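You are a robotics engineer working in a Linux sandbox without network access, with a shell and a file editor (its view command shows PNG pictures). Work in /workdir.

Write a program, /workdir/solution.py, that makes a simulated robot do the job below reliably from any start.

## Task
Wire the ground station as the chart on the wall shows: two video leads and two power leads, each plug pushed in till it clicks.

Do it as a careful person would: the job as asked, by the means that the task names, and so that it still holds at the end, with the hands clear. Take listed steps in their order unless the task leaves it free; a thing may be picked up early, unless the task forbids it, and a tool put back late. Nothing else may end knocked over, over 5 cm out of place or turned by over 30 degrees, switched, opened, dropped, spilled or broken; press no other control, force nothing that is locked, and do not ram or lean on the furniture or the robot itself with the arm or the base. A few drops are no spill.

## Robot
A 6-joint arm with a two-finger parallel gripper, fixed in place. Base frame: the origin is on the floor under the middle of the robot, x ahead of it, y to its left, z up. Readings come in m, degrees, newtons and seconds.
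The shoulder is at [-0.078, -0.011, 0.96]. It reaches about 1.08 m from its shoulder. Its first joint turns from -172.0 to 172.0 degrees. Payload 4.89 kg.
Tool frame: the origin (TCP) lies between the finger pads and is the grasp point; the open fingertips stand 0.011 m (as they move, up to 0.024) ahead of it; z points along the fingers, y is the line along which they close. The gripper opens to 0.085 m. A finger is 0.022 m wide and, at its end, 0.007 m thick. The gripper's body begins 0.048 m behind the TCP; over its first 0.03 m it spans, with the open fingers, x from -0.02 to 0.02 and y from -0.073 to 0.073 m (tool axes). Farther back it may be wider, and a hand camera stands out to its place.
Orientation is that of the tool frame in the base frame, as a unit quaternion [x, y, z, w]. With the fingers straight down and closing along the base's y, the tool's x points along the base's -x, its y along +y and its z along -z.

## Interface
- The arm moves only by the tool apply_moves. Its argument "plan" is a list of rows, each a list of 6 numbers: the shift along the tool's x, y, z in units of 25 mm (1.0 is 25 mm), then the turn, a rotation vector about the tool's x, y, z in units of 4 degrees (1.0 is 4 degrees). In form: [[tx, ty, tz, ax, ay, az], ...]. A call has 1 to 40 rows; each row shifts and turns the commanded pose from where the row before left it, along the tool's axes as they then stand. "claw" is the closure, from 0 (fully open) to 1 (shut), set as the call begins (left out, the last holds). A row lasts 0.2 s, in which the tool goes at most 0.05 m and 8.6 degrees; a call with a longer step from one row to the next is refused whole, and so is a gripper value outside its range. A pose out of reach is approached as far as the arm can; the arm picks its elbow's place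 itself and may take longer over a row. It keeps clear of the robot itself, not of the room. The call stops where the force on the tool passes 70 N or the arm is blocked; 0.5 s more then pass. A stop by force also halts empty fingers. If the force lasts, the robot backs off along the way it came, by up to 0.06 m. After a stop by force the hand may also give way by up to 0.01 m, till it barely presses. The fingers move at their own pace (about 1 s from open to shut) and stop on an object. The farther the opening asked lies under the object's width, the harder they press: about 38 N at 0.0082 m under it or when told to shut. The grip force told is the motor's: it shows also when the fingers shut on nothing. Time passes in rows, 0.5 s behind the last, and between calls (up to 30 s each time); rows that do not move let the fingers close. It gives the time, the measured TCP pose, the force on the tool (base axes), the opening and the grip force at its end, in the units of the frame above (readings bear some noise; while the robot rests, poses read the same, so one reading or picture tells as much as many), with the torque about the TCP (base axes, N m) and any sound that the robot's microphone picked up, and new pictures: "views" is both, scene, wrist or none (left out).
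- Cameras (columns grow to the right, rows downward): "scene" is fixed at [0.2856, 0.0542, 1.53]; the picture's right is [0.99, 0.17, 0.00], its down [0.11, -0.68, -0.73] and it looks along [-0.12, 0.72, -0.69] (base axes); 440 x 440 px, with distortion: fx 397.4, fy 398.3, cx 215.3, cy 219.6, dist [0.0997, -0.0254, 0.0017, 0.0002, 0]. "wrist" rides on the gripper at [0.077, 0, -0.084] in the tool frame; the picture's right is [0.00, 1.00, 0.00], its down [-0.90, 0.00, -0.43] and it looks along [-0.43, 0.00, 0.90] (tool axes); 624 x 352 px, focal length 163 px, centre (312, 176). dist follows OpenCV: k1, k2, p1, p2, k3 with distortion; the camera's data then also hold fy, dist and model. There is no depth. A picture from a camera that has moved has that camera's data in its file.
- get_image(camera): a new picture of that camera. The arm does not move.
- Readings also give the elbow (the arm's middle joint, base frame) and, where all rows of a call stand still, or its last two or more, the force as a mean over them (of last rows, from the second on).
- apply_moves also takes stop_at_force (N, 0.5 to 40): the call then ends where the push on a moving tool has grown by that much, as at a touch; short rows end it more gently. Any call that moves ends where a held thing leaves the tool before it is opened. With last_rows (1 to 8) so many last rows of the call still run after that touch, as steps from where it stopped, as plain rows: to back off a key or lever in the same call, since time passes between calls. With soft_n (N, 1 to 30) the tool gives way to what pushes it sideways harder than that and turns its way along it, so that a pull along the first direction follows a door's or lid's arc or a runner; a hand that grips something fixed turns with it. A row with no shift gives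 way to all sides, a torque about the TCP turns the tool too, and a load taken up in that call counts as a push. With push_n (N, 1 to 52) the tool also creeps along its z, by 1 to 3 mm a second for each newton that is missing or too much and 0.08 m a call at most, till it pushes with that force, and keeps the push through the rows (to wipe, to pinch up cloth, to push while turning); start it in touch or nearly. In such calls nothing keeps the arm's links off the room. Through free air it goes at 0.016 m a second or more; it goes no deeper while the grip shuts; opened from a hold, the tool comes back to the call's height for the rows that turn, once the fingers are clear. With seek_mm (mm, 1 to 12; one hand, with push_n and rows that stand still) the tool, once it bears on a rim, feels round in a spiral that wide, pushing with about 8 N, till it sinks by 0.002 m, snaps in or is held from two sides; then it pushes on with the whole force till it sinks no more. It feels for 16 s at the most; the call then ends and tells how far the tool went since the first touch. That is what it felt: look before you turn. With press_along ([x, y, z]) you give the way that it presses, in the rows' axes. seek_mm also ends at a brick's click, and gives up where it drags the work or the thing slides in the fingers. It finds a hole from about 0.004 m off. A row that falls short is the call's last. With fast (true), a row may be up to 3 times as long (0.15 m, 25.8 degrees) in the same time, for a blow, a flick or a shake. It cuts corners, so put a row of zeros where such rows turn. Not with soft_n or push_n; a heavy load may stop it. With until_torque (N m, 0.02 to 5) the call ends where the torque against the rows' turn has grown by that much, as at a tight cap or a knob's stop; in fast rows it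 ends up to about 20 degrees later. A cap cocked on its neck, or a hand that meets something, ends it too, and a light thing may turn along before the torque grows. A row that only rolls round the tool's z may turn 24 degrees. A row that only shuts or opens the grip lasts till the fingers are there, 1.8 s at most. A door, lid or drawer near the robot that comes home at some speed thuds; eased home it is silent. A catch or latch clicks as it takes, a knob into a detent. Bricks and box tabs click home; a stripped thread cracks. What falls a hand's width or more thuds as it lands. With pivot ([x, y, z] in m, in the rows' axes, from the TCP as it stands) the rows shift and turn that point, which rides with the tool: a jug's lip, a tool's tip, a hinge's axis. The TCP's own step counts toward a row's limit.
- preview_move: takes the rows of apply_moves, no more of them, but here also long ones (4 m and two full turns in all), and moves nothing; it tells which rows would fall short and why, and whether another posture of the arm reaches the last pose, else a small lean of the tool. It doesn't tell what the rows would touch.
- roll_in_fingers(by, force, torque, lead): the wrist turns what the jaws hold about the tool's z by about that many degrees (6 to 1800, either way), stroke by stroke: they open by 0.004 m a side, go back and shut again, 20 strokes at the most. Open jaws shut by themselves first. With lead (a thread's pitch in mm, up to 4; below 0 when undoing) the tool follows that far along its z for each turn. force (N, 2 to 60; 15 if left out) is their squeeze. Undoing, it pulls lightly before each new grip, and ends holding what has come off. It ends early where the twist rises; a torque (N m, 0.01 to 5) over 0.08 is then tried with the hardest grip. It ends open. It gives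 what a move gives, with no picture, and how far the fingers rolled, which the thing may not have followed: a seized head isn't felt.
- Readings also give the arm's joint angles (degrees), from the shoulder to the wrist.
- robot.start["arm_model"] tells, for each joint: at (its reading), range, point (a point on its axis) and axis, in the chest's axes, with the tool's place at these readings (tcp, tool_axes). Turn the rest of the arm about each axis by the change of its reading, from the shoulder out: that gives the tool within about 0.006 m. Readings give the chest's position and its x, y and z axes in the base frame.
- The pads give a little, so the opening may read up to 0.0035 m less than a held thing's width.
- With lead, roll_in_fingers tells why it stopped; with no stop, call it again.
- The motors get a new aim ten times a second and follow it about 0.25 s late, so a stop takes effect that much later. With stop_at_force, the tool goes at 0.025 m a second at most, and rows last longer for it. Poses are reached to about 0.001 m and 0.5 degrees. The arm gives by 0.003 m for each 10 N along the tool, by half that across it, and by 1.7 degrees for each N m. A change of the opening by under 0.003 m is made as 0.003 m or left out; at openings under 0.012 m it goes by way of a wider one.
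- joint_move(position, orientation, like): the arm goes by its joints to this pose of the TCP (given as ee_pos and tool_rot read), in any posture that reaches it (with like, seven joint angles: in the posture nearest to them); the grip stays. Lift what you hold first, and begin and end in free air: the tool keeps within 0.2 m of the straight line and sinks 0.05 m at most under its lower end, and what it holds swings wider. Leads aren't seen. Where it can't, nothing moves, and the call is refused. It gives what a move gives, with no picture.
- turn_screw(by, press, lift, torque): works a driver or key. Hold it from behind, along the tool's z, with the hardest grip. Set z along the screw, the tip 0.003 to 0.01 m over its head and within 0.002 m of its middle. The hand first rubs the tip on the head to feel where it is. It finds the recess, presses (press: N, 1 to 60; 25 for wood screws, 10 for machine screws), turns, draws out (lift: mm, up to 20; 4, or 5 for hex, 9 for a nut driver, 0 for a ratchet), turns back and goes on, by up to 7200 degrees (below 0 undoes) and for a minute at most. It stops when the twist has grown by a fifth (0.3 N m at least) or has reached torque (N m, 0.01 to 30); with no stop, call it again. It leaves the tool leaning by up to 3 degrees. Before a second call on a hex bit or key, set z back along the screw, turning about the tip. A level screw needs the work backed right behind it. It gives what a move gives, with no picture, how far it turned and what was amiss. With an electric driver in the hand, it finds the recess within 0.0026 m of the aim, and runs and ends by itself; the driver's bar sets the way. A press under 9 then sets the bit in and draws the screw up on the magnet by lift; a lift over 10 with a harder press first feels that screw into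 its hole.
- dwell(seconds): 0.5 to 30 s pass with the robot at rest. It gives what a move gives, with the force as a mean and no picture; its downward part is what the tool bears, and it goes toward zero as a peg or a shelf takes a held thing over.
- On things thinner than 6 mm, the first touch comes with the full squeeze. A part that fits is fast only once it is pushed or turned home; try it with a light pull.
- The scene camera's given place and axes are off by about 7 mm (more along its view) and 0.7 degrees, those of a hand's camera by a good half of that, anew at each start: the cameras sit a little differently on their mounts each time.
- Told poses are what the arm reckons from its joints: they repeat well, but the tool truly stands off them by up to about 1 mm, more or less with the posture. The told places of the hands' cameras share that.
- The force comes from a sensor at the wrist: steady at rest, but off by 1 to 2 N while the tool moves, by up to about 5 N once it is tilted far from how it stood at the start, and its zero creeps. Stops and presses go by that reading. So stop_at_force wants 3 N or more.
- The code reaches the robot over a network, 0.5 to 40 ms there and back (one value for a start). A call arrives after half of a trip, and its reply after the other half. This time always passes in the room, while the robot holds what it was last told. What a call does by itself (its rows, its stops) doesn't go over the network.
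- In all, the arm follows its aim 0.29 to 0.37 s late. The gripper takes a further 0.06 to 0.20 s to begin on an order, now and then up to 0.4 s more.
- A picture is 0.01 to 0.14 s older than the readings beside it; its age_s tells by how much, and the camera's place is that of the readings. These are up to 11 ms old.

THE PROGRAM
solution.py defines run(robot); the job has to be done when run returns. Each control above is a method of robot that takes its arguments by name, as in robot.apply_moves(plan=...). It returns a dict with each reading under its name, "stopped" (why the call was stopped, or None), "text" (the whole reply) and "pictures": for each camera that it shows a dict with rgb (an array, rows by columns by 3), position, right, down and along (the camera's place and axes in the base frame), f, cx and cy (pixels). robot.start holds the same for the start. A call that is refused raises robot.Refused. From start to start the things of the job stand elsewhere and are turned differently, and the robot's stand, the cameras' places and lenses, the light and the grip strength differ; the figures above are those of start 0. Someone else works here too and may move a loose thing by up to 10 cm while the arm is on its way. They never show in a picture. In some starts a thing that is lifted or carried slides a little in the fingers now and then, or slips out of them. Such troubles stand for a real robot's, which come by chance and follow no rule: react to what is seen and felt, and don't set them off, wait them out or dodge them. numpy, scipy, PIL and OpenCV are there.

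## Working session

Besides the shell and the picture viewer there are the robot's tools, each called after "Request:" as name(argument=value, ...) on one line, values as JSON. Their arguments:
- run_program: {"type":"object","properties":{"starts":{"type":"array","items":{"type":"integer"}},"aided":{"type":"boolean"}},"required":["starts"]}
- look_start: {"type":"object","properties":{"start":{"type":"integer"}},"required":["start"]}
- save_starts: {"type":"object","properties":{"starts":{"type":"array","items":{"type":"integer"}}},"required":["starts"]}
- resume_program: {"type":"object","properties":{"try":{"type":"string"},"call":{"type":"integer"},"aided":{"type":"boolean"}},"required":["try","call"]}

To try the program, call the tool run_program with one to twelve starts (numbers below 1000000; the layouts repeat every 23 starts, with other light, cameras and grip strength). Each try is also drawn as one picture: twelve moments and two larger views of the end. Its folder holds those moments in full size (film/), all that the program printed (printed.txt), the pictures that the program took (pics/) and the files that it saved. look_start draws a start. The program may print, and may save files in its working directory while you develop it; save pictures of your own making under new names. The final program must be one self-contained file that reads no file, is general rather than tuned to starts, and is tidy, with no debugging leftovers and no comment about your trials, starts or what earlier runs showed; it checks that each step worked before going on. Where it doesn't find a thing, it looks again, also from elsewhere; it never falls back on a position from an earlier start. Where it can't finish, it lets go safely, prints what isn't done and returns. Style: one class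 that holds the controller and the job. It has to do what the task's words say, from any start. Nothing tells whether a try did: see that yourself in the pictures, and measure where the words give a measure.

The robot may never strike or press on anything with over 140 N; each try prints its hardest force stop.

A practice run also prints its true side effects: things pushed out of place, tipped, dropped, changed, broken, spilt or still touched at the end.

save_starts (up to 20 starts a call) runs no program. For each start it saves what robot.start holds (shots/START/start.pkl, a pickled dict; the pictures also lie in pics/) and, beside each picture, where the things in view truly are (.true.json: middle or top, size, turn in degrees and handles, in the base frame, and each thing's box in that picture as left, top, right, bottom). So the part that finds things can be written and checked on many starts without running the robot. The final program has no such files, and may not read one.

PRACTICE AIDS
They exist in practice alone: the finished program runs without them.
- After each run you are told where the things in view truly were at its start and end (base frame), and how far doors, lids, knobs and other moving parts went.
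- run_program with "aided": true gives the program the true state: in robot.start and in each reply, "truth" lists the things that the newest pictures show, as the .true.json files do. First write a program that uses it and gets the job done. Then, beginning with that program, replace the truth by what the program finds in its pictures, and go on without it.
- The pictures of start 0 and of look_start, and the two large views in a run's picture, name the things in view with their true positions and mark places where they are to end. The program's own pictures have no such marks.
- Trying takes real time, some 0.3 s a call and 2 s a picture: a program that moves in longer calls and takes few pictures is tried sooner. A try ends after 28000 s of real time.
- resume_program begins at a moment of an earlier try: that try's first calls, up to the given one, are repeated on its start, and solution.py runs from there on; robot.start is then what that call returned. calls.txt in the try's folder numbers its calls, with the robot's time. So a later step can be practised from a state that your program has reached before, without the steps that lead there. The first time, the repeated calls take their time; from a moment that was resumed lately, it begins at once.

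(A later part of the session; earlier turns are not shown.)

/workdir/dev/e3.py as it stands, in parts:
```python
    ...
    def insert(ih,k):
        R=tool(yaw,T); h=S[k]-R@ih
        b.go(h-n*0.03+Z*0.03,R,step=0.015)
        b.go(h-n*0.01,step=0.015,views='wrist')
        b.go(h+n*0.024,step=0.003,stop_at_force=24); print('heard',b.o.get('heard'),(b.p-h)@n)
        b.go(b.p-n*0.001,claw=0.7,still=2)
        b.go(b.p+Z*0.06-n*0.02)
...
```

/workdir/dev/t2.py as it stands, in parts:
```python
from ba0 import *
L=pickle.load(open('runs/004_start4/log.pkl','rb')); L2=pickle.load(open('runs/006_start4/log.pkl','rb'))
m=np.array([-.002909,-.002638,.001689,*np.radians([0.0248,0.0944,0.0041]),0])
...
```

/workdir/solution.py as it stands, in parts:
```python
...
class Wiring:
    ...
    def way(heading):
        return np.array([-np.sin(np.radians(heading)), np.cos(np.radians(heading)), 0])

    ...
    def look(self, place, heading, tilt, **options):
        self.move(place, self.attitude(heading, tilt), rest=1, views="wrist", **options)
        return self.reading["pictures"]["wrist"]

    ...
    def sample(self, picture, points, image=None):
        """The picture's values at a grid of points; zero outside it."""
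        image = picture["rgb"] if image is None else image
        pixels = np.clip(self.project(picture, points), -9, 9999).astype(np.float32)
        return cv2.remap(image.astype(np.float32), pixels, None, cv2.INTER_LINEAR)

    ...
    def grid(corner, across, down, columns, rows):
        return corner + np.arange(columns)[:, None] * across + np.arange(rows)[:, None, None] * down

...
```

View /workdir/v/a.png

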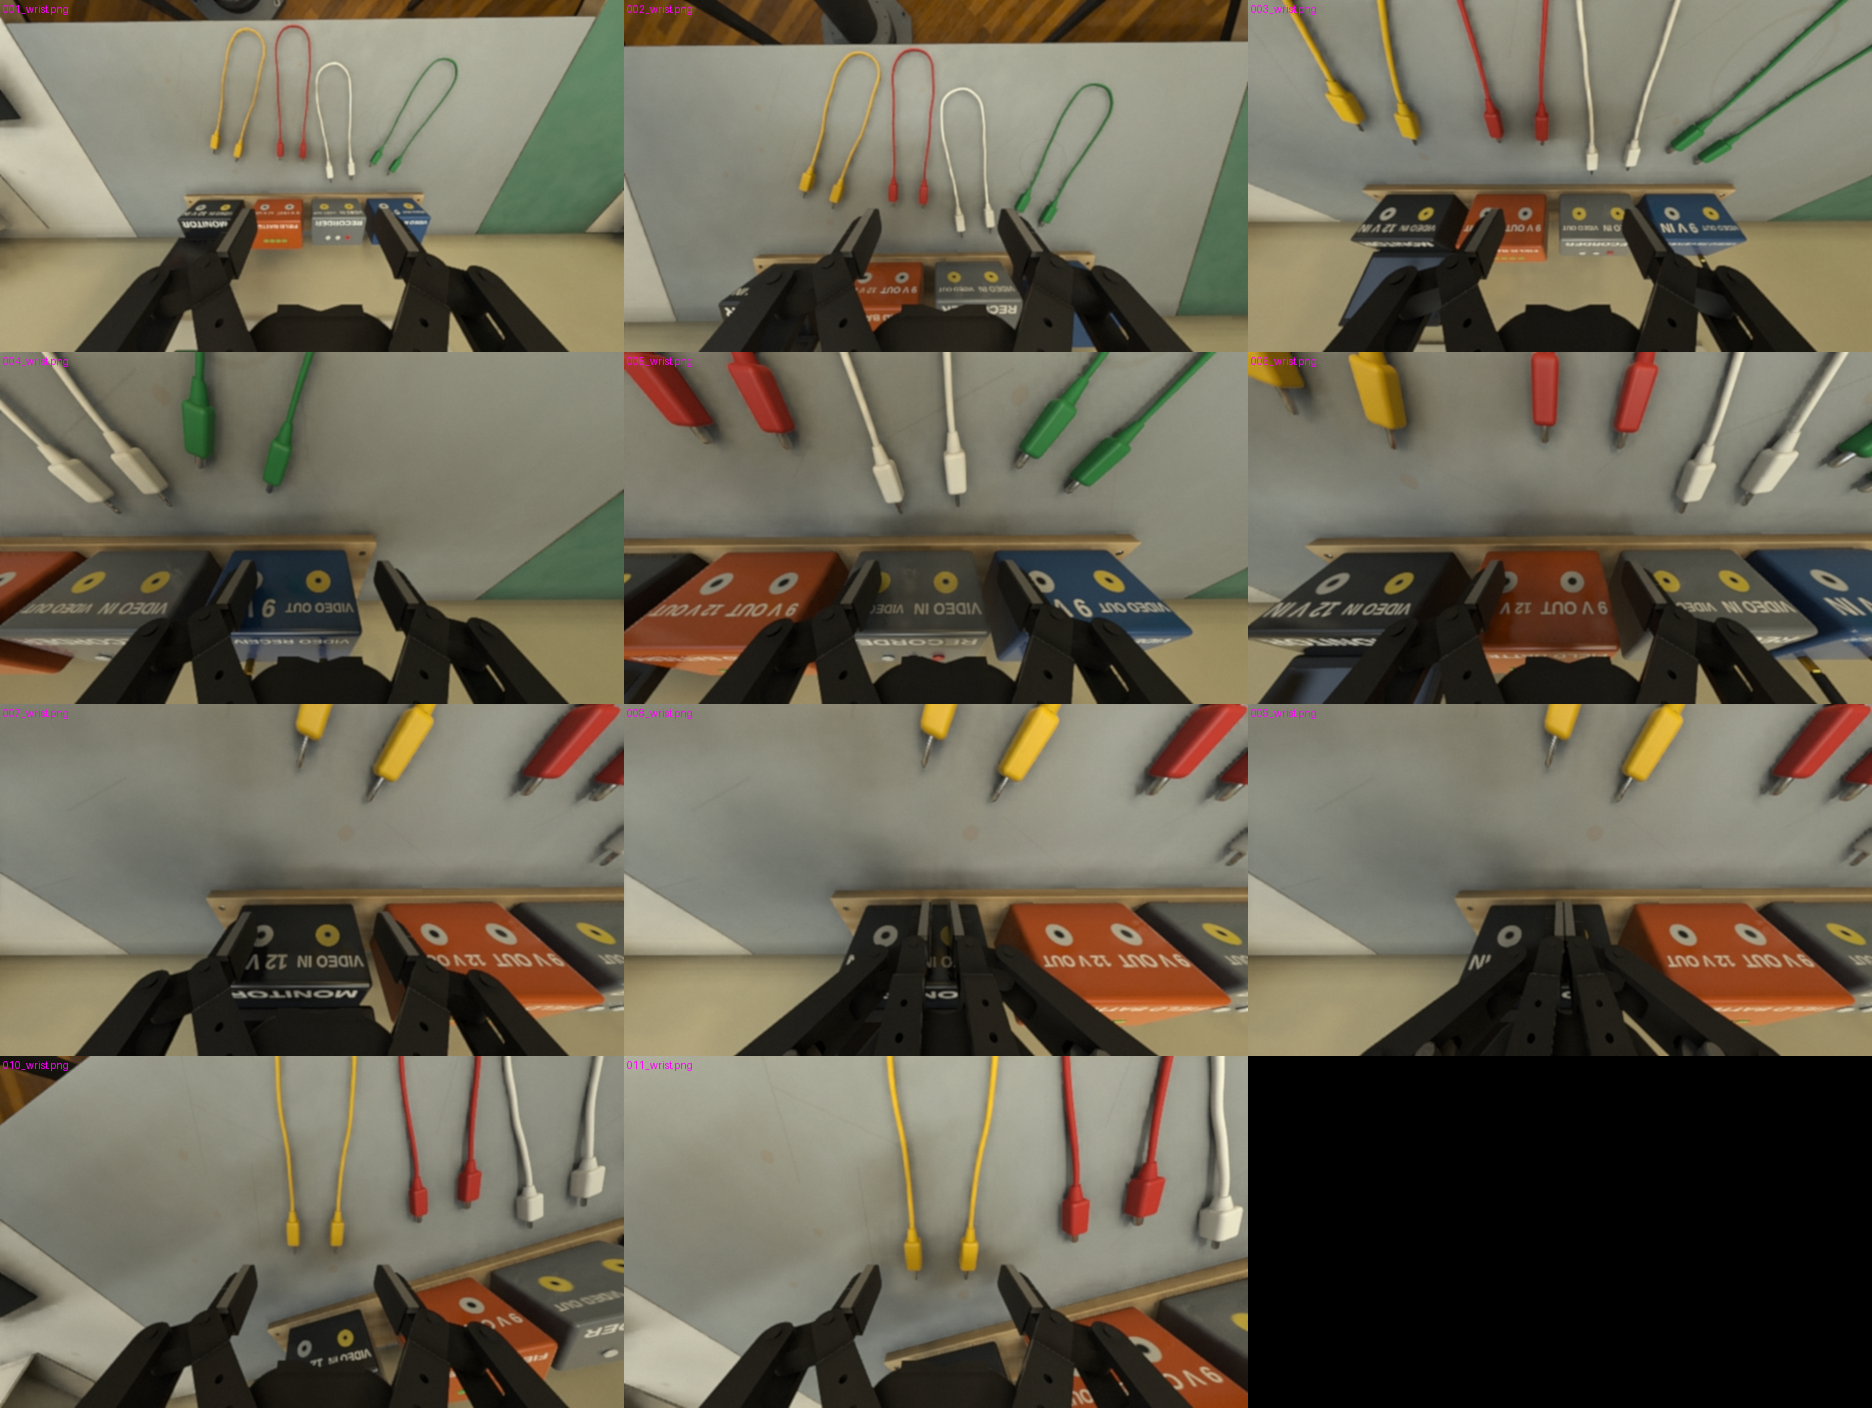

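Request:
run_program(starts=[1,2,3,4,6,7,8,9,10,11], aided=true)

```text
start 1: the program ran to its end; ended at 35 s after 16 calls; force stops 0; side effects: none; picture: runs/009_start1/film.png
truly, at the start (base frame, m): yellow video lead middle [0.246, 0.452, 0.744]; yellow video plug middle [0.358, 0.496, 0.746], turned -80.0 degrees; yellow video plug middle [0.363, 0.45, 0.746], turned -79.0 degrees; white video lead middle [0.146, 0.588, 0.743]; white video plug middle [0.166, 0.705, 0.746], turned -21.0 degrees; white video plug middle [0.209, 0.689, 0.746], turned -21.0 degrees; red power lead middle [0.178, 0.455, 0.743]; red power plug middle [0.19, 0.573, 0.746], turned -17.0 degrees; red power plug middle [0.232, 0.556, 0.747], turned -17.0 degrees; green power lead middle [0.044, 0.646, 0.743]; green power plug middle [0.079, 0.757, 0.746], turned -29.0 degrees; green power plug middle [0.119, 0.735, 0.746], turned -29.0 degrees; address label middle [0.542, 0.09, 0.815], turned -45.0 degrees; label feeder middle [0.569, 0.117, 0.777], turned -45.0 degrees; wheel box middle [0.459, 0.013, 0.755], turned -40.0 degrees
truly, at the end (base frame, m): yellow video lead middle [0.246, 0.452, 0.744]; yellow video plug middle [0.363, 0.45, 0.746], turned -79.0 degrees; white video lead middle [0.146, 0.588, 0.743]; white video plug middle [0.166, 0.705, 0.746], turned -21.0 degrees; white video plug middle [0.209, 0.689, 0.746], turned -21.0 degrees; red power lead middle [0.178, 0.455, 0.743]; red power plug middle [0.19, 0.573, 0.746], turned -17.0 degrees; green power lead middle [0.044, 0.646, 0.743]; green power plug middle [0.079, 0.757, 0.746], turned -29.0 degrees; green power plug middle [0.119, 0.735, 0.746], turned -29.0 degrees
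STATION [0.16110773 0.85561073 0.7409025 ] -45.02423331346325 [ 0.43347538 -1.25270767 -1.85374488] [ 0.26537748  0.20523161 -0.30490037]

start 2: the program ran to its end; ended at 36 s after 16 calls; force stops 0; side effects: none; picture: runs/009_start2/film.png
truly, at the start (base frame, m): yellow video lead middle [0.247, 0.397, 0.743]; yellow video plug middle [0.301, 0.502, 0.746], turned -38.0 degrees; yellow video plug middle [0.337, 0.474, 0.746], turned -38.0 degrees; white video lead middle [0.079, 0.643, 0.743]; white video plug middle [0.149, 0.738, 0.746], turned -47.0 degrees; white video plug middle [0.18, 0.704, 0.746], turned -47.0 degrees; red power lead middle [0.189, 0.591, 0.743]; red power plug middle [0.246, 0.693, 0.746], turned -40.0 degrees; red power plug middle [0.281, 0.663, 0.746], turned -40.0 degrees; green power lead middle [-0.044, 0.711, 0.743]; green power plug middle [0.052, 0.776, 0.746], turned -67.0 degrees; green power plug middle [0.07, 0.733, 0.746], turned -67.0 degrees
truly, at the end (base frame, m): yellow video lead middle [0.247, 0.397, 0.743]; yellow video plug middle [0.301, 0.502, 0.746], turned -38.0 degrees; yellow video plug middle [0.337, 0.474, 0.746], turned -38.0 degrees; white video lead middle [0.079, 0.643, 0.743]; white video plug middle [0.149, 0.738, 0.746], turned -47.0 degrees; white video plug middle [0.18, 0.704, 0.746], turned -47.0 degrees; red power lead middle [0.189, 0.591, 0.743]; red power plug middle [0.246, 0.693, 0.746], turned -40.0 degrees; red power plug middle [0.281, 0.663, 0.746], turned -40.0 degrees; green power lead middle [-0.044, 0.711, 0.743]; green power plug middle [0.052, 0.776, 0.746], turned -67.0 degrees; green power plug middle [0.07, 0.733, 0.746], turned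 -67.0 degrees
STATION [0.12632191 0.89127696 0.74118848] -45.02563300624514 [-2.08256339 -0.52700168 -8.12256267] [0.38205852 0.1800886  0.47561571]

start 3: the program ran to its end; ended at 33 s after 16 calls; force stops 0; side effects: none; picture: runs/009_start3/film.png
truly, at the start (base frame, m): yellow video lead middle [0.229, 0.404, 0.743]; yellow video plug middle [0.289, 0.507, 0.746], turned -42.0 degrees; yellow video plug middle [0.324, 0.476, 0.746], turned -42.0 degrees; white video lead middle [0.136, 0.594, 0.743]; white video plug middle [0.181, 0.703, 0.746], turned -33.0 degrees; white video plug middle [0.219, 0.678, 0.746], turned -33.0 degrees; red power lead middle [0.174, 0.528, 0.743]; red power plug middle [0.24, 0.624, 0.746], turned -46.0 degrees; red power plug middle [0.272, 0.59, 0.746], turned -46.0 degrees; green power lead middle [-0.042, 0.806, 0.743]; green power plug middle [0.052, 0.874, 0.746], turned -66.0 degrees; green power plug middle [0.071, 0.832, 0.746], turned -66.0 degrees; address label middle [0.507, 0.125, 0.815], turned -45.0 degrees; label feeder middle [0.534, 0.152, 0.777], turned -45.0 degrees
truly, at the end (base frame, m): yellow video lead middle [0.229, 0.404, 0.743]; yellow video plug middle [0.289, 0.507, 0.746], turned -42.0 degrees; yellow video plug middle [0.324, 0.476, 0.746], turned -42.0 degrees; white video lead middle [0.136, 0.594, 0.743]; white video plug middle [0.181, 0.703, 0.746], turned -33.0 degrees; white video plug middle [0.219, 0.678, 0.746], turned -33.0 degrees; red power lead middle [0.174, 0.528, 0.743]; red power plug middle [0.24, 0.624, 0.746], turned -46.0 degrees; red power plug middle [0.272, 0.59, 0.746], turned -46.0 degrees; green power lead middle [-0.042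, 0.806, 0.743]; green power plug middle [0.052, 0.874, 0.746], turned -66.0 degrees; green power plug middle [0.071, 0.832, 0.746], turned -66.0 degrees
STATION [0.1256196  0.89184791 0.74140034] -45.05309347105298 [ 2.49888844 -0.09471583  2.98806151] [-0.20028302  0.3832488   0.21259332]

start 4: the program ran to its end; ended at 33 s after 16 calls; force stops 0; side effects: none; picture: runs/009_start4/film.png
truly, at the start (base frame, m): yellow video lead middle [0.197, 0.5, 0.743]; yellow video plug middle [0.296, 0.565, 0.746], turned -68.0 degrees; yellow video plug middle [0.314, 0.522, 0.746], turned -68.0 degrees; white video lead middle [0.11, 0.652, 0.743]; white video plug middle [0.162, 0.759, 0.746], turned -37.0 degrees; white video plug middle [0.198, 0.732, 0.746], turned -37.0 degrees; red power lead middle [0.132, 0.566, 0.743]; red power plug middle [0.205, 0.658, 0.746], turned -50.0 degrees; red power plug middle [0.234, 0.623, 0.746], turned -50.0 degrees; green power lead middle [-0.007, 0.756, 0.743]; green power plug middle [0.091, 0.819, 0.746], turned -69.0 degrees; green power plug middle [0.108, 0.776, 0.746], turned -69.0 degrees
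truly, at the end (base frame, m): yellow video lead middle [0.197, 0.5, 0.743]; yellow video plug middle [0.296, 0.565, 0.746], turned -68.0 degrees; yellow video plug middle [0.314, 0.522, 0.746], turned -68.0 degrees; white video lead middle [0.11, 0.652, 0.743]; white video plug middle [0.162, 0.759, 0.746], turned -37.0 degrees; white video plug middle [0.198, 0.732, 0.746], turned -37.0 degrees; red power lead middle [0.132, 0.566, 0.743]; red power plug middle [0.205, 0.658, 0.746], turned -50.0 degrees; red power plug middle [0.234, 0.623, 0.746], turned -50.0 degrees; green power lead middle [-0.007, 0.756, 0.743]; green power plug middle [0.091, 0.819, 0.746], turned -69.0 degrees; green power plug middle [0.108, 0.776, 0.746], turned -69.0 degrees
STATION [0.12544014 0.89084813 0.74063736] -45.01115441218325 [-2.54841938 -2.04717577  1.49199517] [-0.01540975  0.12108275 -0.00706401]

start 6: the program ran to its end; ended at 35 s after 16 calls; force stops 0; side effects: none; picture: runs/009_start6/film.png
truly, at the start (base frame, m): yellow video lead middle [0.352, 0.437, 0.743]; yellow video plug middle [0.426, 0.531, 0.746], turned -46.0 degrees; yellow video plug middle [0.454, 0.496, 0.746], turned -55.0 degrees; white video lead middle [0.138, 0.631, 0.743]; white video plug middle [0.237, 0.697, 0.746], turned -67.0 degrees; white video plug middle [0.254, 0.655, 0.746], turned -67.0 degrees; red power lead middle [0.302, 0.503, 0.743]; red power plug middle [0.33, 0.617, 0.746], turned -24.0 degrees; red power plug middle [0.372, 0.596, 0.746], turned -27.0 degrees; green power lead middle [0.045, 0.725, 0.743]; green power plug middle [0.13, 0.805, 0.746], turned -58.0 degrees; green power plug middle [0.154, 0.767, 0.746], turned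 -58.0 degrees; address label middle [0.578, 0.125, 0.815], turned -45.0 degrees; label feeder middle [0.605, 0.152, 0.777], turned -45.0 degrees
truly, at the end (base frame, m): yellow video lead middle [0.352, 0.437, 0.743]; yellow video plug middle [0.426, 0.531, 0.746], turned -46.0 degrees; yellow video plug middle [0.454, 0.496, 0.746], turned -55.0 degrees; white video lead middle [0.138, 0.631, 0.743]; white video plug middle [0.237, 0.697, 0.746], turned -67.0 degrees; white video plug middle [0.254, 0.655, 0.746], turned -67.0 degrees; red power lead middle [0.302, 0.503, 0.743]; red power plug middle [0.33, 0.617, 0.746], turned -24.0 degrees; red power plug middle [0.372, 0.596, 0.746], turned -27.0 degrees; green power lead middle [0.045, 0.725, 0.743]; green power plug middle [0.13, 0.805, 0.746], turned -58.0 degrees; green power plug middle [0.154, 0.767, 0.746], turned -58.0 degrees
STATION [0.19804757 0.89074789 0.74056544] -45.0794093954801 [-0.42613483 -1.26282125 -4.1031331 ] [-0.0329369   0.25822727  0.04937568]

start 7: the program ran to its end; ended at 33 s after 16 calls; force stops 0; side effects: none; picture: runs/009_start7/film.png
truly, at the start (base frame, m): yellow video lead middle [0.355, 0.404, 0.743]; yellow video plug middle [0.374, 0.521, 0.746], turned -20.0 degrees; yellow video plug middle [0.417, 0.506, 0.746], turned -20.0 degrees; white video lead middle [0.2, 0.593, 0.743]; white video plug middle [0.247, 0.701, 0.746], turned -35.0 degrees; white video plug middle [0.285, 0.675, 0.746], turned -35.0 degrees; red power lead middle [0.308, 0.54, 0.743]; red power plug middle [0.364, 0.642, 0.746], turned -40.0 degrees; red power plug middle [0.399, 0.613, 0.746], turned -40.0 degrees; green power lead middle [0.08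, 0.754, 0.743]; green power plug middle [0.112, 0.865, 0.746], turned -28.0 degrees; green power plug middle [0.153, 0.844, 0.746], turned -28.0 degrees
truly, at the end (base frame, m): yellow video lead middle [0.355, 0.404, 0.743]; yellow video plug middle [0.374, 0.521, 0.746], turned -20.0 degrees; yellow video plug middle [0.417, 0.506, 0.746], turned -20.0 degrees; white video lead middle [0.2, 0.593, 0.743]; white video plug middle [0.247, 0.701, 0.746], turned -35.0 degrees; white video plug middle [0.285, 0.675, 0.746], turned -35.0 degrees; red power lead middle [0.308, 0.54, 0.743]; red power plug middle [0.364, 0.642, 0.746], turned -40.0 degrees; red power plug middle [0.399, 0.613, 0.746], turned -40.0 degrees; green power lead middle [0.08, 0.754, 0.743]; green power plug middle [0.112, 0.865, 0.746], turned -28.0 degrees; green power plug middle [0.153, 0.844, 0.746], turned -28.0 degrees
STATION [0.19625164 0.89113321 0.74007314] -45.026957223443965 [ 0.59261808  0.04262618 -3.36240864] [ 0.06801618 -0.09618827  0.20160806]

start 8: the program ran to its end; ended at 35 s after 16 calls; force stops 0; side effects: none; picture: runs/009_start8/film.png
truly, at the start (base frame, m): yellow video lead middle [0.23, 0.346, 0.744]; yellow video plug middle [0.312, 0.432, 0.746], turned -53.0 degrees; yellow video plug middle [0.339, 0.394, 0.746], turned -57.0 degrees; white video lead middle [0.056, 0.623, 0.743]; white video plug middle [0.15, 0.695, 0.746], turned -64.0 degrees; white video plug middle [0.17, 0.654, 0.746], turned -64.0 degrees; red power lead middle [0.199, 0.413, 0.743]; red power plug middle [0.197, 0.53, 0.746], turned -11.0 degrees; red power plug middle [0.242, 0.521, 0.746], turned -11.0 degrees; green power lead middle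 [-0.018, 0.662, 0.743]; green power plug middle [0.041, 0.762, 0.746], turned -42.0 degrees; green power plug middle [0.076, 0.731, 0.746], turned -42.0 degrees
truly, at the end (base frame, m): yellow video lead middle [0.23, 0.346, 0.744]; yellow video plug middle [0.312, 0.432, 0.746], turned -53.0 degrees; yellow video plug middle [0.339, 0.394, 0.746], turned -57.0 degrees; white video lead middle [0.056, 0.623, 0.743]; white video plug middle [0.15, 0.695, 0.746], turned -64.0 degrees; white video plug middle [0.17, 0.654, 0.746], turned -64.0 degrees; red power lead middle [0.199, 0.413, 0.743]; red power plug middle [0.197, 0.53, 0.746], turned -11.0 degrees; red power plug middle [0.242, 0.521, 0.746], turned -11.0 degrees; green power lead middle [-0.018, 0.662, 0.743]; green power plug middle [0.041, 0.762, 0.746], turned -42.0 degrees; green power plug middle [0.076, 0.731, 0.746], turned -42.0 degrees
STATION [0.12619714 0.8199859  0.74095832] -45.03844086107994 [ 1.40001406 -1.05812201 -2.17701082] [-0.43633376 -0.21943216  0.00302365]

start 9: the program ran to its end; ended at 33 s after 16 calls; force stops 0; side effects: none; picture: runs/009_start9/film.png
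truly, at the start (base frame, m): yellow video lead middle [0.366, 0.309, 0.743]; yellow video plug middle [0.423, 0.414, 0.746], turned -39.0 degrees; yellow video plug middle [0.458, 0.385, 0.746], turned -39.0 degrees; white video lead middle [0.147, 0.504, 0.744]; white video plug middle [0.228, 0.601, 0.746], turned -46.0 degrees; white video plug middle [0.241, 0.558, 0.746], turned -44.0 degrees; red power lead middle [0.218, 0.466, 0.743]; red power plug middle [0.316, 0.528, 0.746], turned -65.0 degrees; red power plug middle [0.334, 0.486, 0.746], turned -70.0 degrees; green power lead middle [0.104, 0.582, 0.743]; green power plug middle [0.123, 0.696, 0.746], turned -21.0 degrees; green power plug middle [0.166, 0.68, 0.746], turned -21.0 degrees
truly, at the end (base frame, m): yellow video lead middle [0.366, 0.309, 0.743]; white video lead middle [0.147, 0.504, 0.744]; white video plug middle [0.228, 0.601, 0.746], turned -46.0 degrees; white video plug middle [0.241, 0.558, 0.746], turned -44.0 degrees; red power lead middle [0.218, 0.466, 0.743]; red power plug middle [0.316, 0.528, 0.746], turned -65.0 degrees; red power plug middle [0.334, 0.486, 0.746], turned -70.0 degrees; green power lead middle [0.104, 0.582, 0.743]; green power plug middle [0.123, 0.696, 0.746], turned -21.0 degrees; green power plug middle [0.166, 0.68, 0.746], turned -21.0 degrees
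STATION [0.19685477 0.7492757  0.74014355] -45.04755469517103 [-1.55230874  1.49957096 -6.34135793] [ 0.02691587  0.15090972 -0.42977241]

start 10: the program ran to its end; ended at 33 s after 16 calls; force stops 0; side effects: none; picture: runs/009_start10/film.png
truly, at the start (base frame, m): yellow video lead middle [0.248, 0.504, 0.743]; yellow video plug middle [0.289, 0.616, 0.746], turned -31.0 degrees; yellow video plug middle [0.328, 0.593, 0.746], turned -31.0 degrees; white video lead middle [0.114, 0.724, 0.743]; white video plug middle [0.189, 0.816, 0.746], turned -50.0 degrees; white video plug middle [0.219, 0.78, 0.746], turned -50.0 degrees; red power lead middle [0.124, 0.63, 0.743]; red power plug middle [0.222, 0.693, 0.746], turned -69.0 degrees; red power plug middle [0.239, 0.65, 0.746], turned -69.0 degrees; green power lead middle [0.005, 0.853, 0.743]; green power plug middle [0.109, 0.906, 0.746], turned -74.0 degrees; green power plug middle [0.121, 0.862, 0.746], turned -74.0 degrees
truly, at the end (base frame, m): yellow video lead middle [0.248, 0.504, 0.743]; yellow video plug middle [0.289, 0.616, 0.746], turned -31.0 degrees; yellow video plug middle [0.328, 0.593, 0.746], turned -31.0 degrees; white video lead middle [0.114, 0.724, 0.743]; white video plug middle [0.189, 0.816, 0.746], turned -50.0 degrees; white video plug middle [0.219, 0.78, 0.746], turned -50.0 degrees; red power lead middle [0.124, 0.63, 0.743]; red power plug middle [0.222, 0.693, 0.746], turned -69.0 degrees; red power plug middle [0.239, 0.65, 0.746], turned -69.0 degrees; green power lead middle [0.005, 0.853, 0.743]; green power plug middle [0.109, 0.906, 0.746], turned -74.0 degrees; green power plug middle [0.121, 0.862, 0.746], turned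 -74.0 degrees
STATION [0.12633366 0.96082957 0.74171877] -45.01670724521558 [-0.3200322  -0.19121272 -2.38086904] [-0.19893835 -0.33128988 -0.18893971]

start 11: the program ran to its end; ended at 34 s after 16 calls; force stops 0; side effects: none; picture: runs/009_start11/film.png
truly, at the start (base frame, m): yellow video lead middle [0.396, 0.484, 0.743]; yellow video plug middle [0.467, 0.579, 0.746], turned -48.0 degrees; yellow video plug middle [0.498, 0.545, 0.746], turned -48.0 degrees; white video lead middle [0.237, 0.609, 0.743]; white video plug middle [0.264, 0.725, 0.746], turned -24.0 degrees; white video plug middle [0.306, 0.706, 0.746], turned -24.0 degrees; red power lead middle [0.33, 0.565, 0.743]; red power plug middle [0.349, 0.68, 0.746], turned -21.0 degrees; red power plug middle [0.392, 0.664, 0.746], turned -21.0 degrees; green power lead middle [0.126, 0.774, 0.743]; green power plug middle [0.177, 0.878, 0.746], turned -37.0 degrees; green power plug middle [0.213, 0.85, 0.746], turned -37.0 degrees
truly, at the end (base frame, m): yellow video lead middle [0.396, 0.484, 0.743]; yellow video plug middle [0.467, 0.579, 0.746], turned -48.0 degrees; yellow video plug middle [0.498, 0.545, 0.746], turned -48.0 degrees; white video lead middle [0.237, 0.609, 0.743]; white video plug middle [0.264, 0.725, 0.746], turned -24.0 degrees; white video plug middle [0.306, 0.706, 0.746], turned -24.0 degrees; red power lead middle [0.33, 0.565, 0.743]; red power plug middle [0.349, 0.68, 0.746], turned -21.0 degrees; red power plug middle [0.392, 0.664, 0.746], turned -21.0 degrees; green power lead middle [0.126, 0.774, 0.743]; green power plug middle [0.177, 0.878, 0.746], turned -37.0 degrees; green power plug middle [0.213, 0.85,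 0.746], turned -37.0 degrees
STATION [0.26631809 0.89078041 0.74041426] -44.91086316071931 [-0.18221114  1.13451856  2.08798132] [-0.38518521 -0.05047032  0.49168631]
```

Request:
run_program(starts=[12,13,14,15,16,17,18,20,21,22], aided=true)

```text
start 12: the program ran to its end; ended at 32 s after 16 calls; force stops 0; side effects: none; picture: runs/010_start12/film.png
truly, at the start (base frame, m): yellow video lead middle [0.39, 0.439, 0.744]; yellow video plug middle [0.47, 0.528, 0.746], turned -51.0 degrees; yellow video plug middle [0.497, 0.491, 0.746], turned -54.0 degrees; white video lead middle [0.327, 0.624, 0.744]; white video plug middle [0.412, 0.706, 0.746], turned -53.0 degrees; white video plug middle [0.437, 0.669, 0.746], turned -58.0 degrees; red power lead middle [0.386, 0.505, 0.743]; red power plug middle [0.436, 0.612, 0.746], turned -38.0 degrees; red power plug middle [0.472, 0.582, 0.746], turned -37.0 degrees; green power lead middle [0.286, 0.682, 0.744]; green power plug middle [0.302, 0.798, 0.746], turned -19.0 degrees; green power plug middle [0.345, 0.782, 0.746], turned -21.0 degrees
truly, at the end (base frame, m): yellow video lead middle [0.39, 0.439, 0.744]; yellow video plug middle [0.47, 0.528, 0.746], turned -51.0 degrees; yellow video plug middle [0.497, 0.491, 0.746], turned -54.0 degrees; white video lead middle [0.327, 0.624, 0.744]; white video plug middle [0.412, 0.706, 0.746], turned -53.0 degrees; white video plug middle [0.437, 0.669, 0.746], turned -58.0 degrees; red power lead middle [0.386, 0.505, 0.743]; red power plug middle [0.436, 0.612, 0.746], turned -38.0 degrees; red power plug middle [0.472, 0.582, 0.746], turned -37.0 degrees; green power lead middle [0.286, 0.682, 0.744]; green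 power plug middle [0.302, 0.798, 0.746], turned -19.0 degrees; green power plug middle [0.345, 0.782, 0.746], turned -21.0 degrees
STATION [0.33741071 0.89137005 0.74086542] -45.03483389276494 [1.12637342 0.84391339 2.39128933] [ 0.3085048  -0.03614406  0.18193178]

start 13: the program ran to its end; ended at 34 s after 16 calls; force stops 0; side effects: none; picture: runs/010_start13/film.png
truly, at the start (base frame, m): yellow video lead middle [0.412, 0.453, 0.743]; yellow video plug middle [0.473, 0.555, 0.746], turned -42.0 degrees; yellow video plug middle [0.507, 0.524, 0.746], turned -42.0 degrees; white video lead middle [0.258, 0.588, 0.744]; white video plug middle [0.261, 0.7, 0.746], turned -17.0 degrees; white video plug middle [0.31, 0.701, 0.746], turned -20.0 degrees; red power lead middle [0.293, 0.558, 0.744]; red power plug middle [0.378, 0.639, 0.746], turned -56.0 degrees; red power plug middle [0.402, 0.599, 0.746], turned -58.0 degrees; green power lead middle [0.126, 0.673, 0.743]; green power plug middle [0.192, 0.768, 0.746], turned -46.0 degrees; green power plug middle [0.224, 0.735, 0.746], turned -46.0 degrees
truly, at the end (base frame, m): yellow video lead middle [0.412, 0.453, 0.743]; yellow video plug middle [0.473, 0.555, 0.746], turned -42.0 degrees; yellow video plug middle [0.507, 0.524, 0.746], turned -42.0 degrees; white video lead middle [0.258, 0.588, 0.744]; white video plug middle [0.261, 0.7, 0.746], turned -17.0 degrees; white video plug middle [0.31, 0.701, 0.746], turned -20.0 degrees; red power lead middle [0.293, 0.558, 0.744]; red power plug middle [0.378, 0.639, 0.746], turned -56.0 degrees; red power plug middle [0.402, 0.599, 0.746], turned -58.0 degrees; green power lead middle [0.126, 0.673, 0.743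]; green power plug middle [0.192, 0.768, 0.746], turned -46.0 degrees; green power plug middle [0.224, 0.735, 0.746], turned -46.0 degrees
STATION [0.26687258 0.89077277 0.74147713] -44.93433803147116 [-2.51236345  2.77038186 -1.07641057] [-0.17830114 -0.37133902  0.38850099]

start 14: the program ran to its end; ended at 35 s after 16 calls; force stops 0; side effects: none; picture: runs/010_start14/film.png
truly, at the start (base frame, m): yellow video lead middle [0.302, 0.391, 0.743]; yellow video plug middle [0.368, 0.49, 0.746], turned -45.0 degrees; yellow video plug middle [0.4, 0.458, 0.746], turned -45.0 degrees; white video lead middle [0.088, 0.573, 0.743]; white video plug middle [0.158, 0.666, 0.746], turned -44.0 degrees; white video plug middle [0.19, 0.636, 0.746], turned -52.0 degrees; red power lead middle [0.114, 0.536, 0.745]; red power plug middle [0.236, 0.569, 0.746], turned -79.0 degrees; red power plug middle [0.219, 0.52, 0.746], turned -80.0 degrees; green power lead middle [0.033, 0.61, 0.744]; green power plug middle [0.086, 0.725, 0.746], turned -29.0 degrees; green power plug middle [0.11, 0.68, 0.746], turned -27.0 degrees
truly, at the end (base frame, m): yellow video lead middle [0.302, 0.391, 0.743]; yellow video plug middle [0.368, 0.49, 0.746], turned -45.0 degrees; yellow video plug middle [0.4, 0.458, 0.746], turned -45.0 degrees; white video lead middle [0.088, 0.573, 0.743]; white video plug middle [0.158, 0.666, 0.746], turned -44.0 degrees; white video plug middle [0.19, 0.636, 0.746], turned -52.0 degrees; red power lead middle [0.114, 0.536, 0.745]; red power plug middle [0.236, 0.569, 0.746], turned -79.0 degrees; red power plug middle [0.219, 0.52, 0.746], turned -80.0 degrees; green power lead middle [0.033, 0.61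, 0.744]; green power plug middle [0.086, 0.725, 0.746], turned -29.0 degrees; green power plug middle [0.11, 0.68, 0.746], turned -27.0 degrees
STATION [0.1263981  0.81994987 0.74088391] -45.006585814448044 [ 0.67949226 -1.3947281  -1.95302972] [-0.02007542 -0.03576714  0.07578898]

start 15: the program ran to its end; ended at 33 s after 16 calls; force stops 0; side effects: none; picture: runs/010_start15/film.png
truly, at the start (base frame, m): yellow video lead middle [0.175, 0.48, 0.743]; yellow video plug middle [0.278, 0.539, 0.746], turned -64.0 degrees; yellow video plug middle [0.293, 0.497, 0.746], turned -73.0 degrees; white video lead middle [0.058, 0.674, 0.743]; white video plug middle [0.154, 0.743, 0.746], turned -61.0 degrees; white video plug middle [0.174, 0.701, 0.746], turned -65.0 degrees; red power lead middle [0.161, 0.538, 0.744]; red power plug middle [0.231, 0.631, 0.746], turned -49.0 degrees; red power plug middle [0.261, 0.597, 0.746], turned -52.0 degrees; green power lead middle [0.01, 0.701, 0.744]; green power plug middle [0.056, 0.806, 0.746], turned -31.0 degrees; green power plug middle [0.094, 0.783, 0.746], turned -37.0 degrees
truly, at the end (base frame, m): yellow video lead middle [0.175, 0.48, 0.743]; yellow video plug middle [0.278, 0.539, 0.746], turned -64.0 degrees; yellow video plug middle [0.293, 0.497, 0.746], turned -73.0 degrees; white video lead middle [0.058, 0.674, 0.743]; white video plug middle [0.154, 0.743, 0.746], turned -61.0 degrees; white video plug middle [0.174, 0.701, 0.746], turned -65.0 degrees; red power lead middle [0.161, 0.538, 0.744]; red power plug middle [0.231, 0.631, 0.746], turned -49.0 degrees; red power plug middle [0.261, 0.597, 0.746], turned -52.0 degrees; green power lead middle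 [0.01, 0.701, 0.744]; green power plug middle [0.056, 0.806, 0.746], turned -31.0 degrees; green power plug middle [0.094, 0.783, 0.746], turned -37.0 degrees
STATION [0.1265837  0.89056967 0.74176465] -44.975080832976964 [ 0.09858572 -1.5158957   5.85586032] [-0.33580778 -0.25160826  0.3798985 ]

start 16: the program ran to its end; ended at 34 s after 16 calls; force stops 0; side effects: none; picture: runs/010_start16/film.png
truly, at the start (base frame, m): yellow video lead middle [0.35, 0.444, 0.743]; yellow video plug middle [0.445, 0.516, 0.746], turned -64.0 degrees; yellow video plug middle [0.465, 0.475, 0.746], turned -64.0 degrees; white video lead middle [0.173, 0.665, 0.744]; white video plug middle [0.261, 0.746, 0.746], turned -55.0 degrees; white video plug middle [0.284, 0.706, 0.746], turned -61.0 degrees; red power lead middle [0.233, 0.575, 0.743]; red power plug middle [0.337, 0.628, 0.746], turned -75.0 degrees; red power plug middle [0.349, 0.583, 0.746], turned -75.0 degrees; green power lead middle [0.117, 0.692, 0.743]; green power plug middle [0.161, 0.801, 0.746], turned -35.0 degrees; green power plug middle [0.198, 0.774, 0.746], turned -38.0 degrees; address label middle [0.613, 0.09, 0.815], turned -45.0 degrees; label feeder middle [0.64, 0.117, 0.777], turned -45.0 degrees; wheel box middle [0.53, 0.013, 0.755], turned -40.0 degrees; gyro box middle [0.431, -0.015, 0.753], turned 52.0 degrees
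truly, at the end (base frame, m): yellow video lead middle [0.35, 0.444, 0.743]; white video lead middle [0.173, 0.665, 0.744]; white video plug middle [0.261, 0.746, 0.746], turned -55.0 degrees; white video plug middle [0.284, 0.706, 0.746], turned -61.0 degrees; red power lead middle [0.233, 0.575, 0.743]; red power plug middle [0.337, 0.628, 0.746], turned -75.0 degrees; red power plug middle [0.349, 0.583, 0.746], turned -75.0 degrees; green power lead middle [0.117, 0.692, 0.743]; green power plug middle [0.161, 0.801, 0.746], turned -35.0 degrees; green power plug middle [0.198, 0.774, 0.746], turned -38.0 degrees
STATION [0.23255238 0.85564671 0.74010186] -44.99958981812506 [ 0.23022738 -0.61181363 11.09504338] [0.29596503 0.20640412 0.48334409]

start 17: the program ran to its end; ended at 34 s after 16 calls; force stops 0; side effects: none; picture: runs/010_start17/film.png
truly, at the start (base frame, m): yellow video lead middle [0.45, 0.428, 0.743]; yellow video plug middle [0.441, 0.546, 0.746], turned -7.0 degrees; yellow video plug middle [0.486, 0.541, 0.746], turned -7.0 degrees; white video lead middle [0.231, 0.619, 0.743]; white video plug middle [0.309, 0.709, 0.746], turned -52.0 degrees; white video plug middle [0.337, 0.673, 0.746], turned -52.0 degrees; red power lead middle [0.277, 0.517, 0.743]; red power plug middle [0.333, 0.619, 0.746], turned -40.0 degrees; red power plug middle [0.368, 0.59, 0.746], turned -40.0 degrees; green power lead middle [0.171, 0.752, 0.743]; green power plug middle [0.224, 0.855, 0.746], turned -39.0 degrees; green power plug middle [0.26, 0.827, 0.746], turned -39.0 degrees; address label middle [0.648, 0.125, 0.815], turned -45.0 degrees; gyro box middle [0.466, 0.021, 0.753], turned 52.0 degrees; wheel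 box middle [0.565, 0.049, 0.755], turned -40.0 degrees; label feeder middle [0.675, 0.152, 0.777], turned -45.0 degrees
truly, at the end (base frame, m): yellow video lead middle [0.45, 0.428, 0.743]; yellow video plug middle [0.441, 0.546, 0.746], turned -7.0 degrees; yellow video plug middle [0.486, 0.541, 0.746], turned -7.0 degrees; white video lead middle [0.231, 0.619, 0.743]; white video plug middle [0.309, 0.709, 0.746], turned -52.0 degrees; white video plug middle [0.337, 0.673, 0.746], turned -52.0 degrees; red power lead middle [0.277, 0.517, 0.743]; red power plug middle [0.333, 0.619, 0.746], turned -40.0 degrees; red power plug middle [0.368, 0.59, 0.746], turned -40.0 degrees; green power lead middle [0.171, 0.752, 0.743]; green power plug middle [0.224, 0.855, 0.746], turned -39.0 degrees; green power plug middle [0.26, 0.827, 0.746], turned -39.0 degrees
STATION [0.26667963 0.89080182 0.74132489] -44.99205720541095 [ 0.33021722  2.91738262 -3.35012571] [-0.11992005 -0.05286074 -0.13150807]

start 18: the program ran to its end; ended at 34 s after 16 calls; force stops 0; side effects: none; picture: runs/010_start18/film.png
truly, at the start (base frame, m): yellow video lead middle [0.317, 0.531, 0.743]; yellow video plug middle [0.368, 0.639, 0.746], turned -36.0 degrees; yellow video plug middle [0.405, 0.612, 0.746], turned -36.0 degrees; white video lead middle [0.092, 0.692, 0.743]; white video plug middle [0.179, 0.772, 0.746], turned -59.0 degrees; white video plug middle [0.203, 0.733, 0.746], turned -59.0 degrees; red power lead middle [0.166, 0.592, 0.743]; red power plug middle [0.23, 0.689, 0.746], turned -45.0 degrees; red power plug middle [0.263, 0.657, 0.746], turned -45.0 degrees; green power lead middle [0.025, 0.788, 0.743]; green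 power plug middle [0.071, 0.895, 0.746], turned -35.0 degrees; green power plug middle [0.108, 0.868, 0.746], turned -35.0 degrees; address label middle [0.507, 0.196, 0.815], turned -45.0 degrees; label feeder middle [0.534, 0.223, 0.777], turned -45.0 degrees; wheel box middle [0.424, 0.119, 0.755], turned -40.0 degrees; gyro box middle [0.325, 0.091, 0.753], turned 52.0 degrees
truly, at the end (base frame, m): yellow video lead middle [0.317, 0.531, 0.743]; yellow video plug middle [0.368, 0.639, 0.746], turned -36.0 degrees; yellow video plug middle [0.405, 0.612, 0.746], turned -36.0 degrees; white video lead middle [0.092, 0.692, 0.743]; white video plug middle [0.179, 0.772, 0.746], turned -59.0 degrees; white video plug middle [0.203, 0.733, 0.746], turned -59.0 degrees; red power lead middle [0.166, 0.592, 0.743]; red power plug middle [0.23, 0.689, 0.746], turned -45.0 degrees; red power plug middle [0.263, 0.657, 0.746], turned -45.0 degrees; green power lead middle [0.025, 0.788, 0.743]; green power plug middle [0.071, 0.895, 0.746], turned -35.0 degrees; green power plug middle [0.108, 0.868, 0.746], turned -35.0 degrees
STATION [0.12650951 0.96182787 0.74109648] -45.03888281928251 [-0.8351572   3.04941673 -4.19038844] [ 0.17942304  0.23132905 -0.00624397]

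start 20: the program ran to its end; ended at 34 s after 16 calls; force stops 0; side effects: none; picture: runs/010_start20/film.png
truly, at the start (base frame, m): yellow video lead middle [0.348, 0.402, 0.743]; yellow video plug middle [0.4, 0.509, 0.746], turned -37.0 degrees; yellow video plug middle [0.437, 0.481, 0.746], turned -37.0 degrees; white video lead middle [0.154, 0.547, 0.744]; white video plug middle [0.2, 0.646, 0.746], turned -38.0 degrees; white video plug middle [0.243, 0.636, 0.747], turned -38.0 degrees; red power lead middle [0.214, 0.559, 0.743]; red power plug middle [0.305, 0.633, 0.746], turned -63.0 degrees; red power plug middle [0.325, 0.592, 0.746], turned -63.0 degrees; green power lead middle [0.125, 0.632, 0.743]; green power plug middle [0.133, 0.748, 0.746], turned -14.0 degrees; green power plug middle [0.177, 0.735, 0.746], turned -16.0 degrees
truly, at the end (base frame, m): yellow video lead middle [0.348, 0.402, 0.743]; yellow video plug middle [0.4, 0.509, 0.746], turned -37.0 degrees; yellow video plug middle [0.437, 0.481, 0.746], turned -37.0 degrees; white video lead middle [0.154, 0.547, 0.744]; white video plug middle [0.2, 0.646, 0.746], turned -38.0 degrees; white video plug middle [0.243, 0.636, 0.747], turned -38.0 degrees; red power lead middle [0.214, 0.559, 0.743]; red power plug middle [0.305, 0.633, 0.746], turned -63.0 degrees; red power plug middle [0.325, 0.592, 0.746], turned -63.0 degrees; green power lead middle [0.125, 0.632, 0.743]; green power plug middle [0.133, 0.748, 0.746], turned -14.0 degrees; green power plug middle [0.177, 0.735, 0.746], turned -16.0 degrees
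STATION [0.19624685 0.82073386 0.74111877] -45.02186823789469 [1.25351617 2.83969724 4.34854692] [-0.0010293  -0.61435695 -0.3320281 ]

start 21: the program ran to its end; ended at 34 s after 16 calls; force stops 0; side effects: none; picture: runs/010_start21/film.png
truly, at the start (base frame, m): yellow video lead middle [0.427, 0.378, 0.743]; yellow video plug middle [0.465, 0.491, 0.746], turned -30.0 degrees; yellow video plug middle [0.505, 0.468, 0.746], turned -30.0 degrees; white video lead middle [0.157, 0.603, 0.744]; white video plug middle [0.24, 0.685, 0.746], turned -54.0 degrees; white video plug middle [0.268, 0.648, 0.746], turned -58.0 degrees; red power lead middle [0.293, 0.54, 0.743]; red power plug middle [0.338, 0.648, 0.746], turned -34.0 degrees; red power plug middle [0.376, 0.622, 0.746], turned -34.0 degrees; green power lead middle [0.095, 0.625, 0.744]; green power plug middle [0.139, 0.734, 0.746], turned -32.0 degrees; green power plug middle [0.177, 0.707, 0.746], turned -36.0 degrees; address label middle [0.613, 0.09, 0.815], turned -45.0 degrees; label feeder middle [0.64, 0.117, 0.777], turned -45.0 degrees
truly, at the end (base frame, m): yellow video lead middle [0.427, 0.378, 0.743]; white video lead middle [0.157, 0.603, 0.744]; white video plug middle [0.24, 0.685, 0.746], turned -54.0 degrees; white video plug middle [0.268, 0.648, 0.746], turned -58.0 degrees; red power lead middle [0.293, 0.54, 0.743]; red power plug middle [0.338, 0.648, 0.746], turned -34.0 degrees; red power plug middle [0.376, 0.622, 0.746], turned -34.0 degrees; green power lead middle [0.095, 0.625, 0.744]; green power plug middle [0.139, 0.734, 0.746], turned -32.0 degrees; green power plug middle [0.177, 0.707, 0.746], turned -36.0 degrees
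STATION [0.23030163 0.85604923 0.74041773] -44.98687860294446 [3.61586776 3.25964598 2.8402551 ] [-0.41661319  0.42108722 -0.31917098]

start 22: the program ran to its end; ended at 34 s after 16 calls; force stops 0; side effects: none; picture: runs/010_start22/film.png
truly, at the start (base frame, m): yellow video lead middle [0.33, 0.427, 0.743]; yellow video plug middle [0.434, 0.485, 0.746], turned -72.0 degrees; yellow video plug middle [0.449, 0.441, 0.746], turned -72.0 degrees; white video lead middle [0.227, 0.549, 0.744]; white video plug middle [0.289, 0.648, 0.746], turned -44.0 degrees; white video plug middle [0.326, 0.619, 0.747], turned -44.0 degrees; red power lead middle [0.294, 0.54, 0.744]; red power plug middle [0.397, 0.596, 0.746], turned -72.0 degrees; red power plug middle [0.411, 0.552, 0.746], turned -72.0 degrees; green power lead middle [0.164, 0.591, 0.744]; green power plug middle [0.168, 0.705, 0.746], turned -7.0 degrees; green power plug middle [0.211, 0.697, 0.746], turned -19.0 degrees
truly, at the end (base frame, m): yellow video lead middle [0.33, 0.427, 0.743]; yellow video plug middle [0.434, 0.485, 0.746], turned -72.0 degrees; white video lead middle [0.227, 0.549, 0.744]; white video plug middle [0.289, 0.648, 0.746], turned -44.0 degrees; white video plug middle [0.326, 0.619, 0.747], turned -44.0 degrees; red power lead middle [0.294, 0.54, 0.744]; red power plug middle [0.411, 0.552, 0.746], turned -72.0 degrees; green power lead middle [0.164, 0.591, 0.744]; green power plug middle [0.168, 0.705, 0.746], turned -7.0 degrees; green power plug middle [0.211, 0.697, 0.746], turned -19.0 degrees
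STATION [0.23057002 0.856763   0.7414887 ] -44.9105939353673 [2.12137296 0.01565746 5.45146557] [ 0.34719199 -0.21940118 -0.15001058]
```

```bash
cd /workdir; cat > dev/ld.py <<'E'
import sys,pickle,glob,time,importlib; sys.path.insert(0,'/workdir')
import numpy as np, cv2
from solution import *
class R: pass
def load(d):
    L=pickle.load(open(d+'/log.pkl','rb')); r=R(); r.start=L[0][2]; w=Wiring(r)
    w.origin,w.axes,w.mount=L[-1][2]['frame']; return w,L
def data():
    D=sorted(glob.glob('runs/008_*')+glob.glob('runs/009_*')+glob.glob('runs/010_*'),key=lambda d:int(d.split('start')[1]))
    for d in D: yield (int(d.split('start')[1]),*load(d))
def pics(L,tag): return [o['pictures']['wrist'] for n,k,o in L if o.get('tag')==tag and 'wrist' in o.get('pictures',{})]
def truth(w,o):
    out=[]
    for x in o.get('truth',[]):
        if 'plug' in x['name']:
            c=(np.array(x['centre'])-w.origin)@w.axes; hd=(x['yaw']-np.degrees(np.arctan2(w.axes[1,0],w.axes[0,0]))+180)%360-180
            if 'video' in x['name']: c=c-0.002*w.way(hd)
            out.append((x['name'].split()[0],c,hd))
    return out
def tile(ims,cols,out='v/a.png'):
    ims=[np.ascontiguousarray(np.clip(i,0,255).astype(np.uint8)) for i in ims]
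    ims+= [ims[0]*0]*(-len(ims)%cols)
    cv2.imwrite(out,np.vstack([np.hstack(ims[i:i+cols]) for i in range(0,len(ims),cols)])[...,::-1])
def label(i,t):
    i=np.ascontiguousarray(np.clip(i,0,255).astype(np.uint8)); cv2.putText(i,str(t),(3,14),0,0.5,(255,0,255),1); return i
E
cat > dev/t6.py <<'E'
from ld import *
ims=[];ch=[]
for s,w,L in data():
    p=pics(L,'over')[0]
    I=w.sample(p,w.grid(np.array([-0.25,0.04,0]),X*.002,-Y*.002,470,230)); I=label(I,s)
    for x in range(-200,700,100): cv2.line(I,((x+250)//2,0),((x+250)//2,229),(0,0,255) if x else (255,0,0),1) if x in(-100,0,500,600) else None
    for y in (100,200,300): cv2.line(I,(0,(y+40)//2),(20,(y+40)//2),(0,0,255),1)
    ims.append(I)
    ch.append(label(w.sample(pics(L,'chart')[0],w.grid(np.array([-0.15,0.14,0.5]),X*.0016,-Z*.0016,470,230)),s))
tile(ims,4); tile(ch,4,'v/b.png')
E
python3 dev/t6.py
```

```text
(no output)
```

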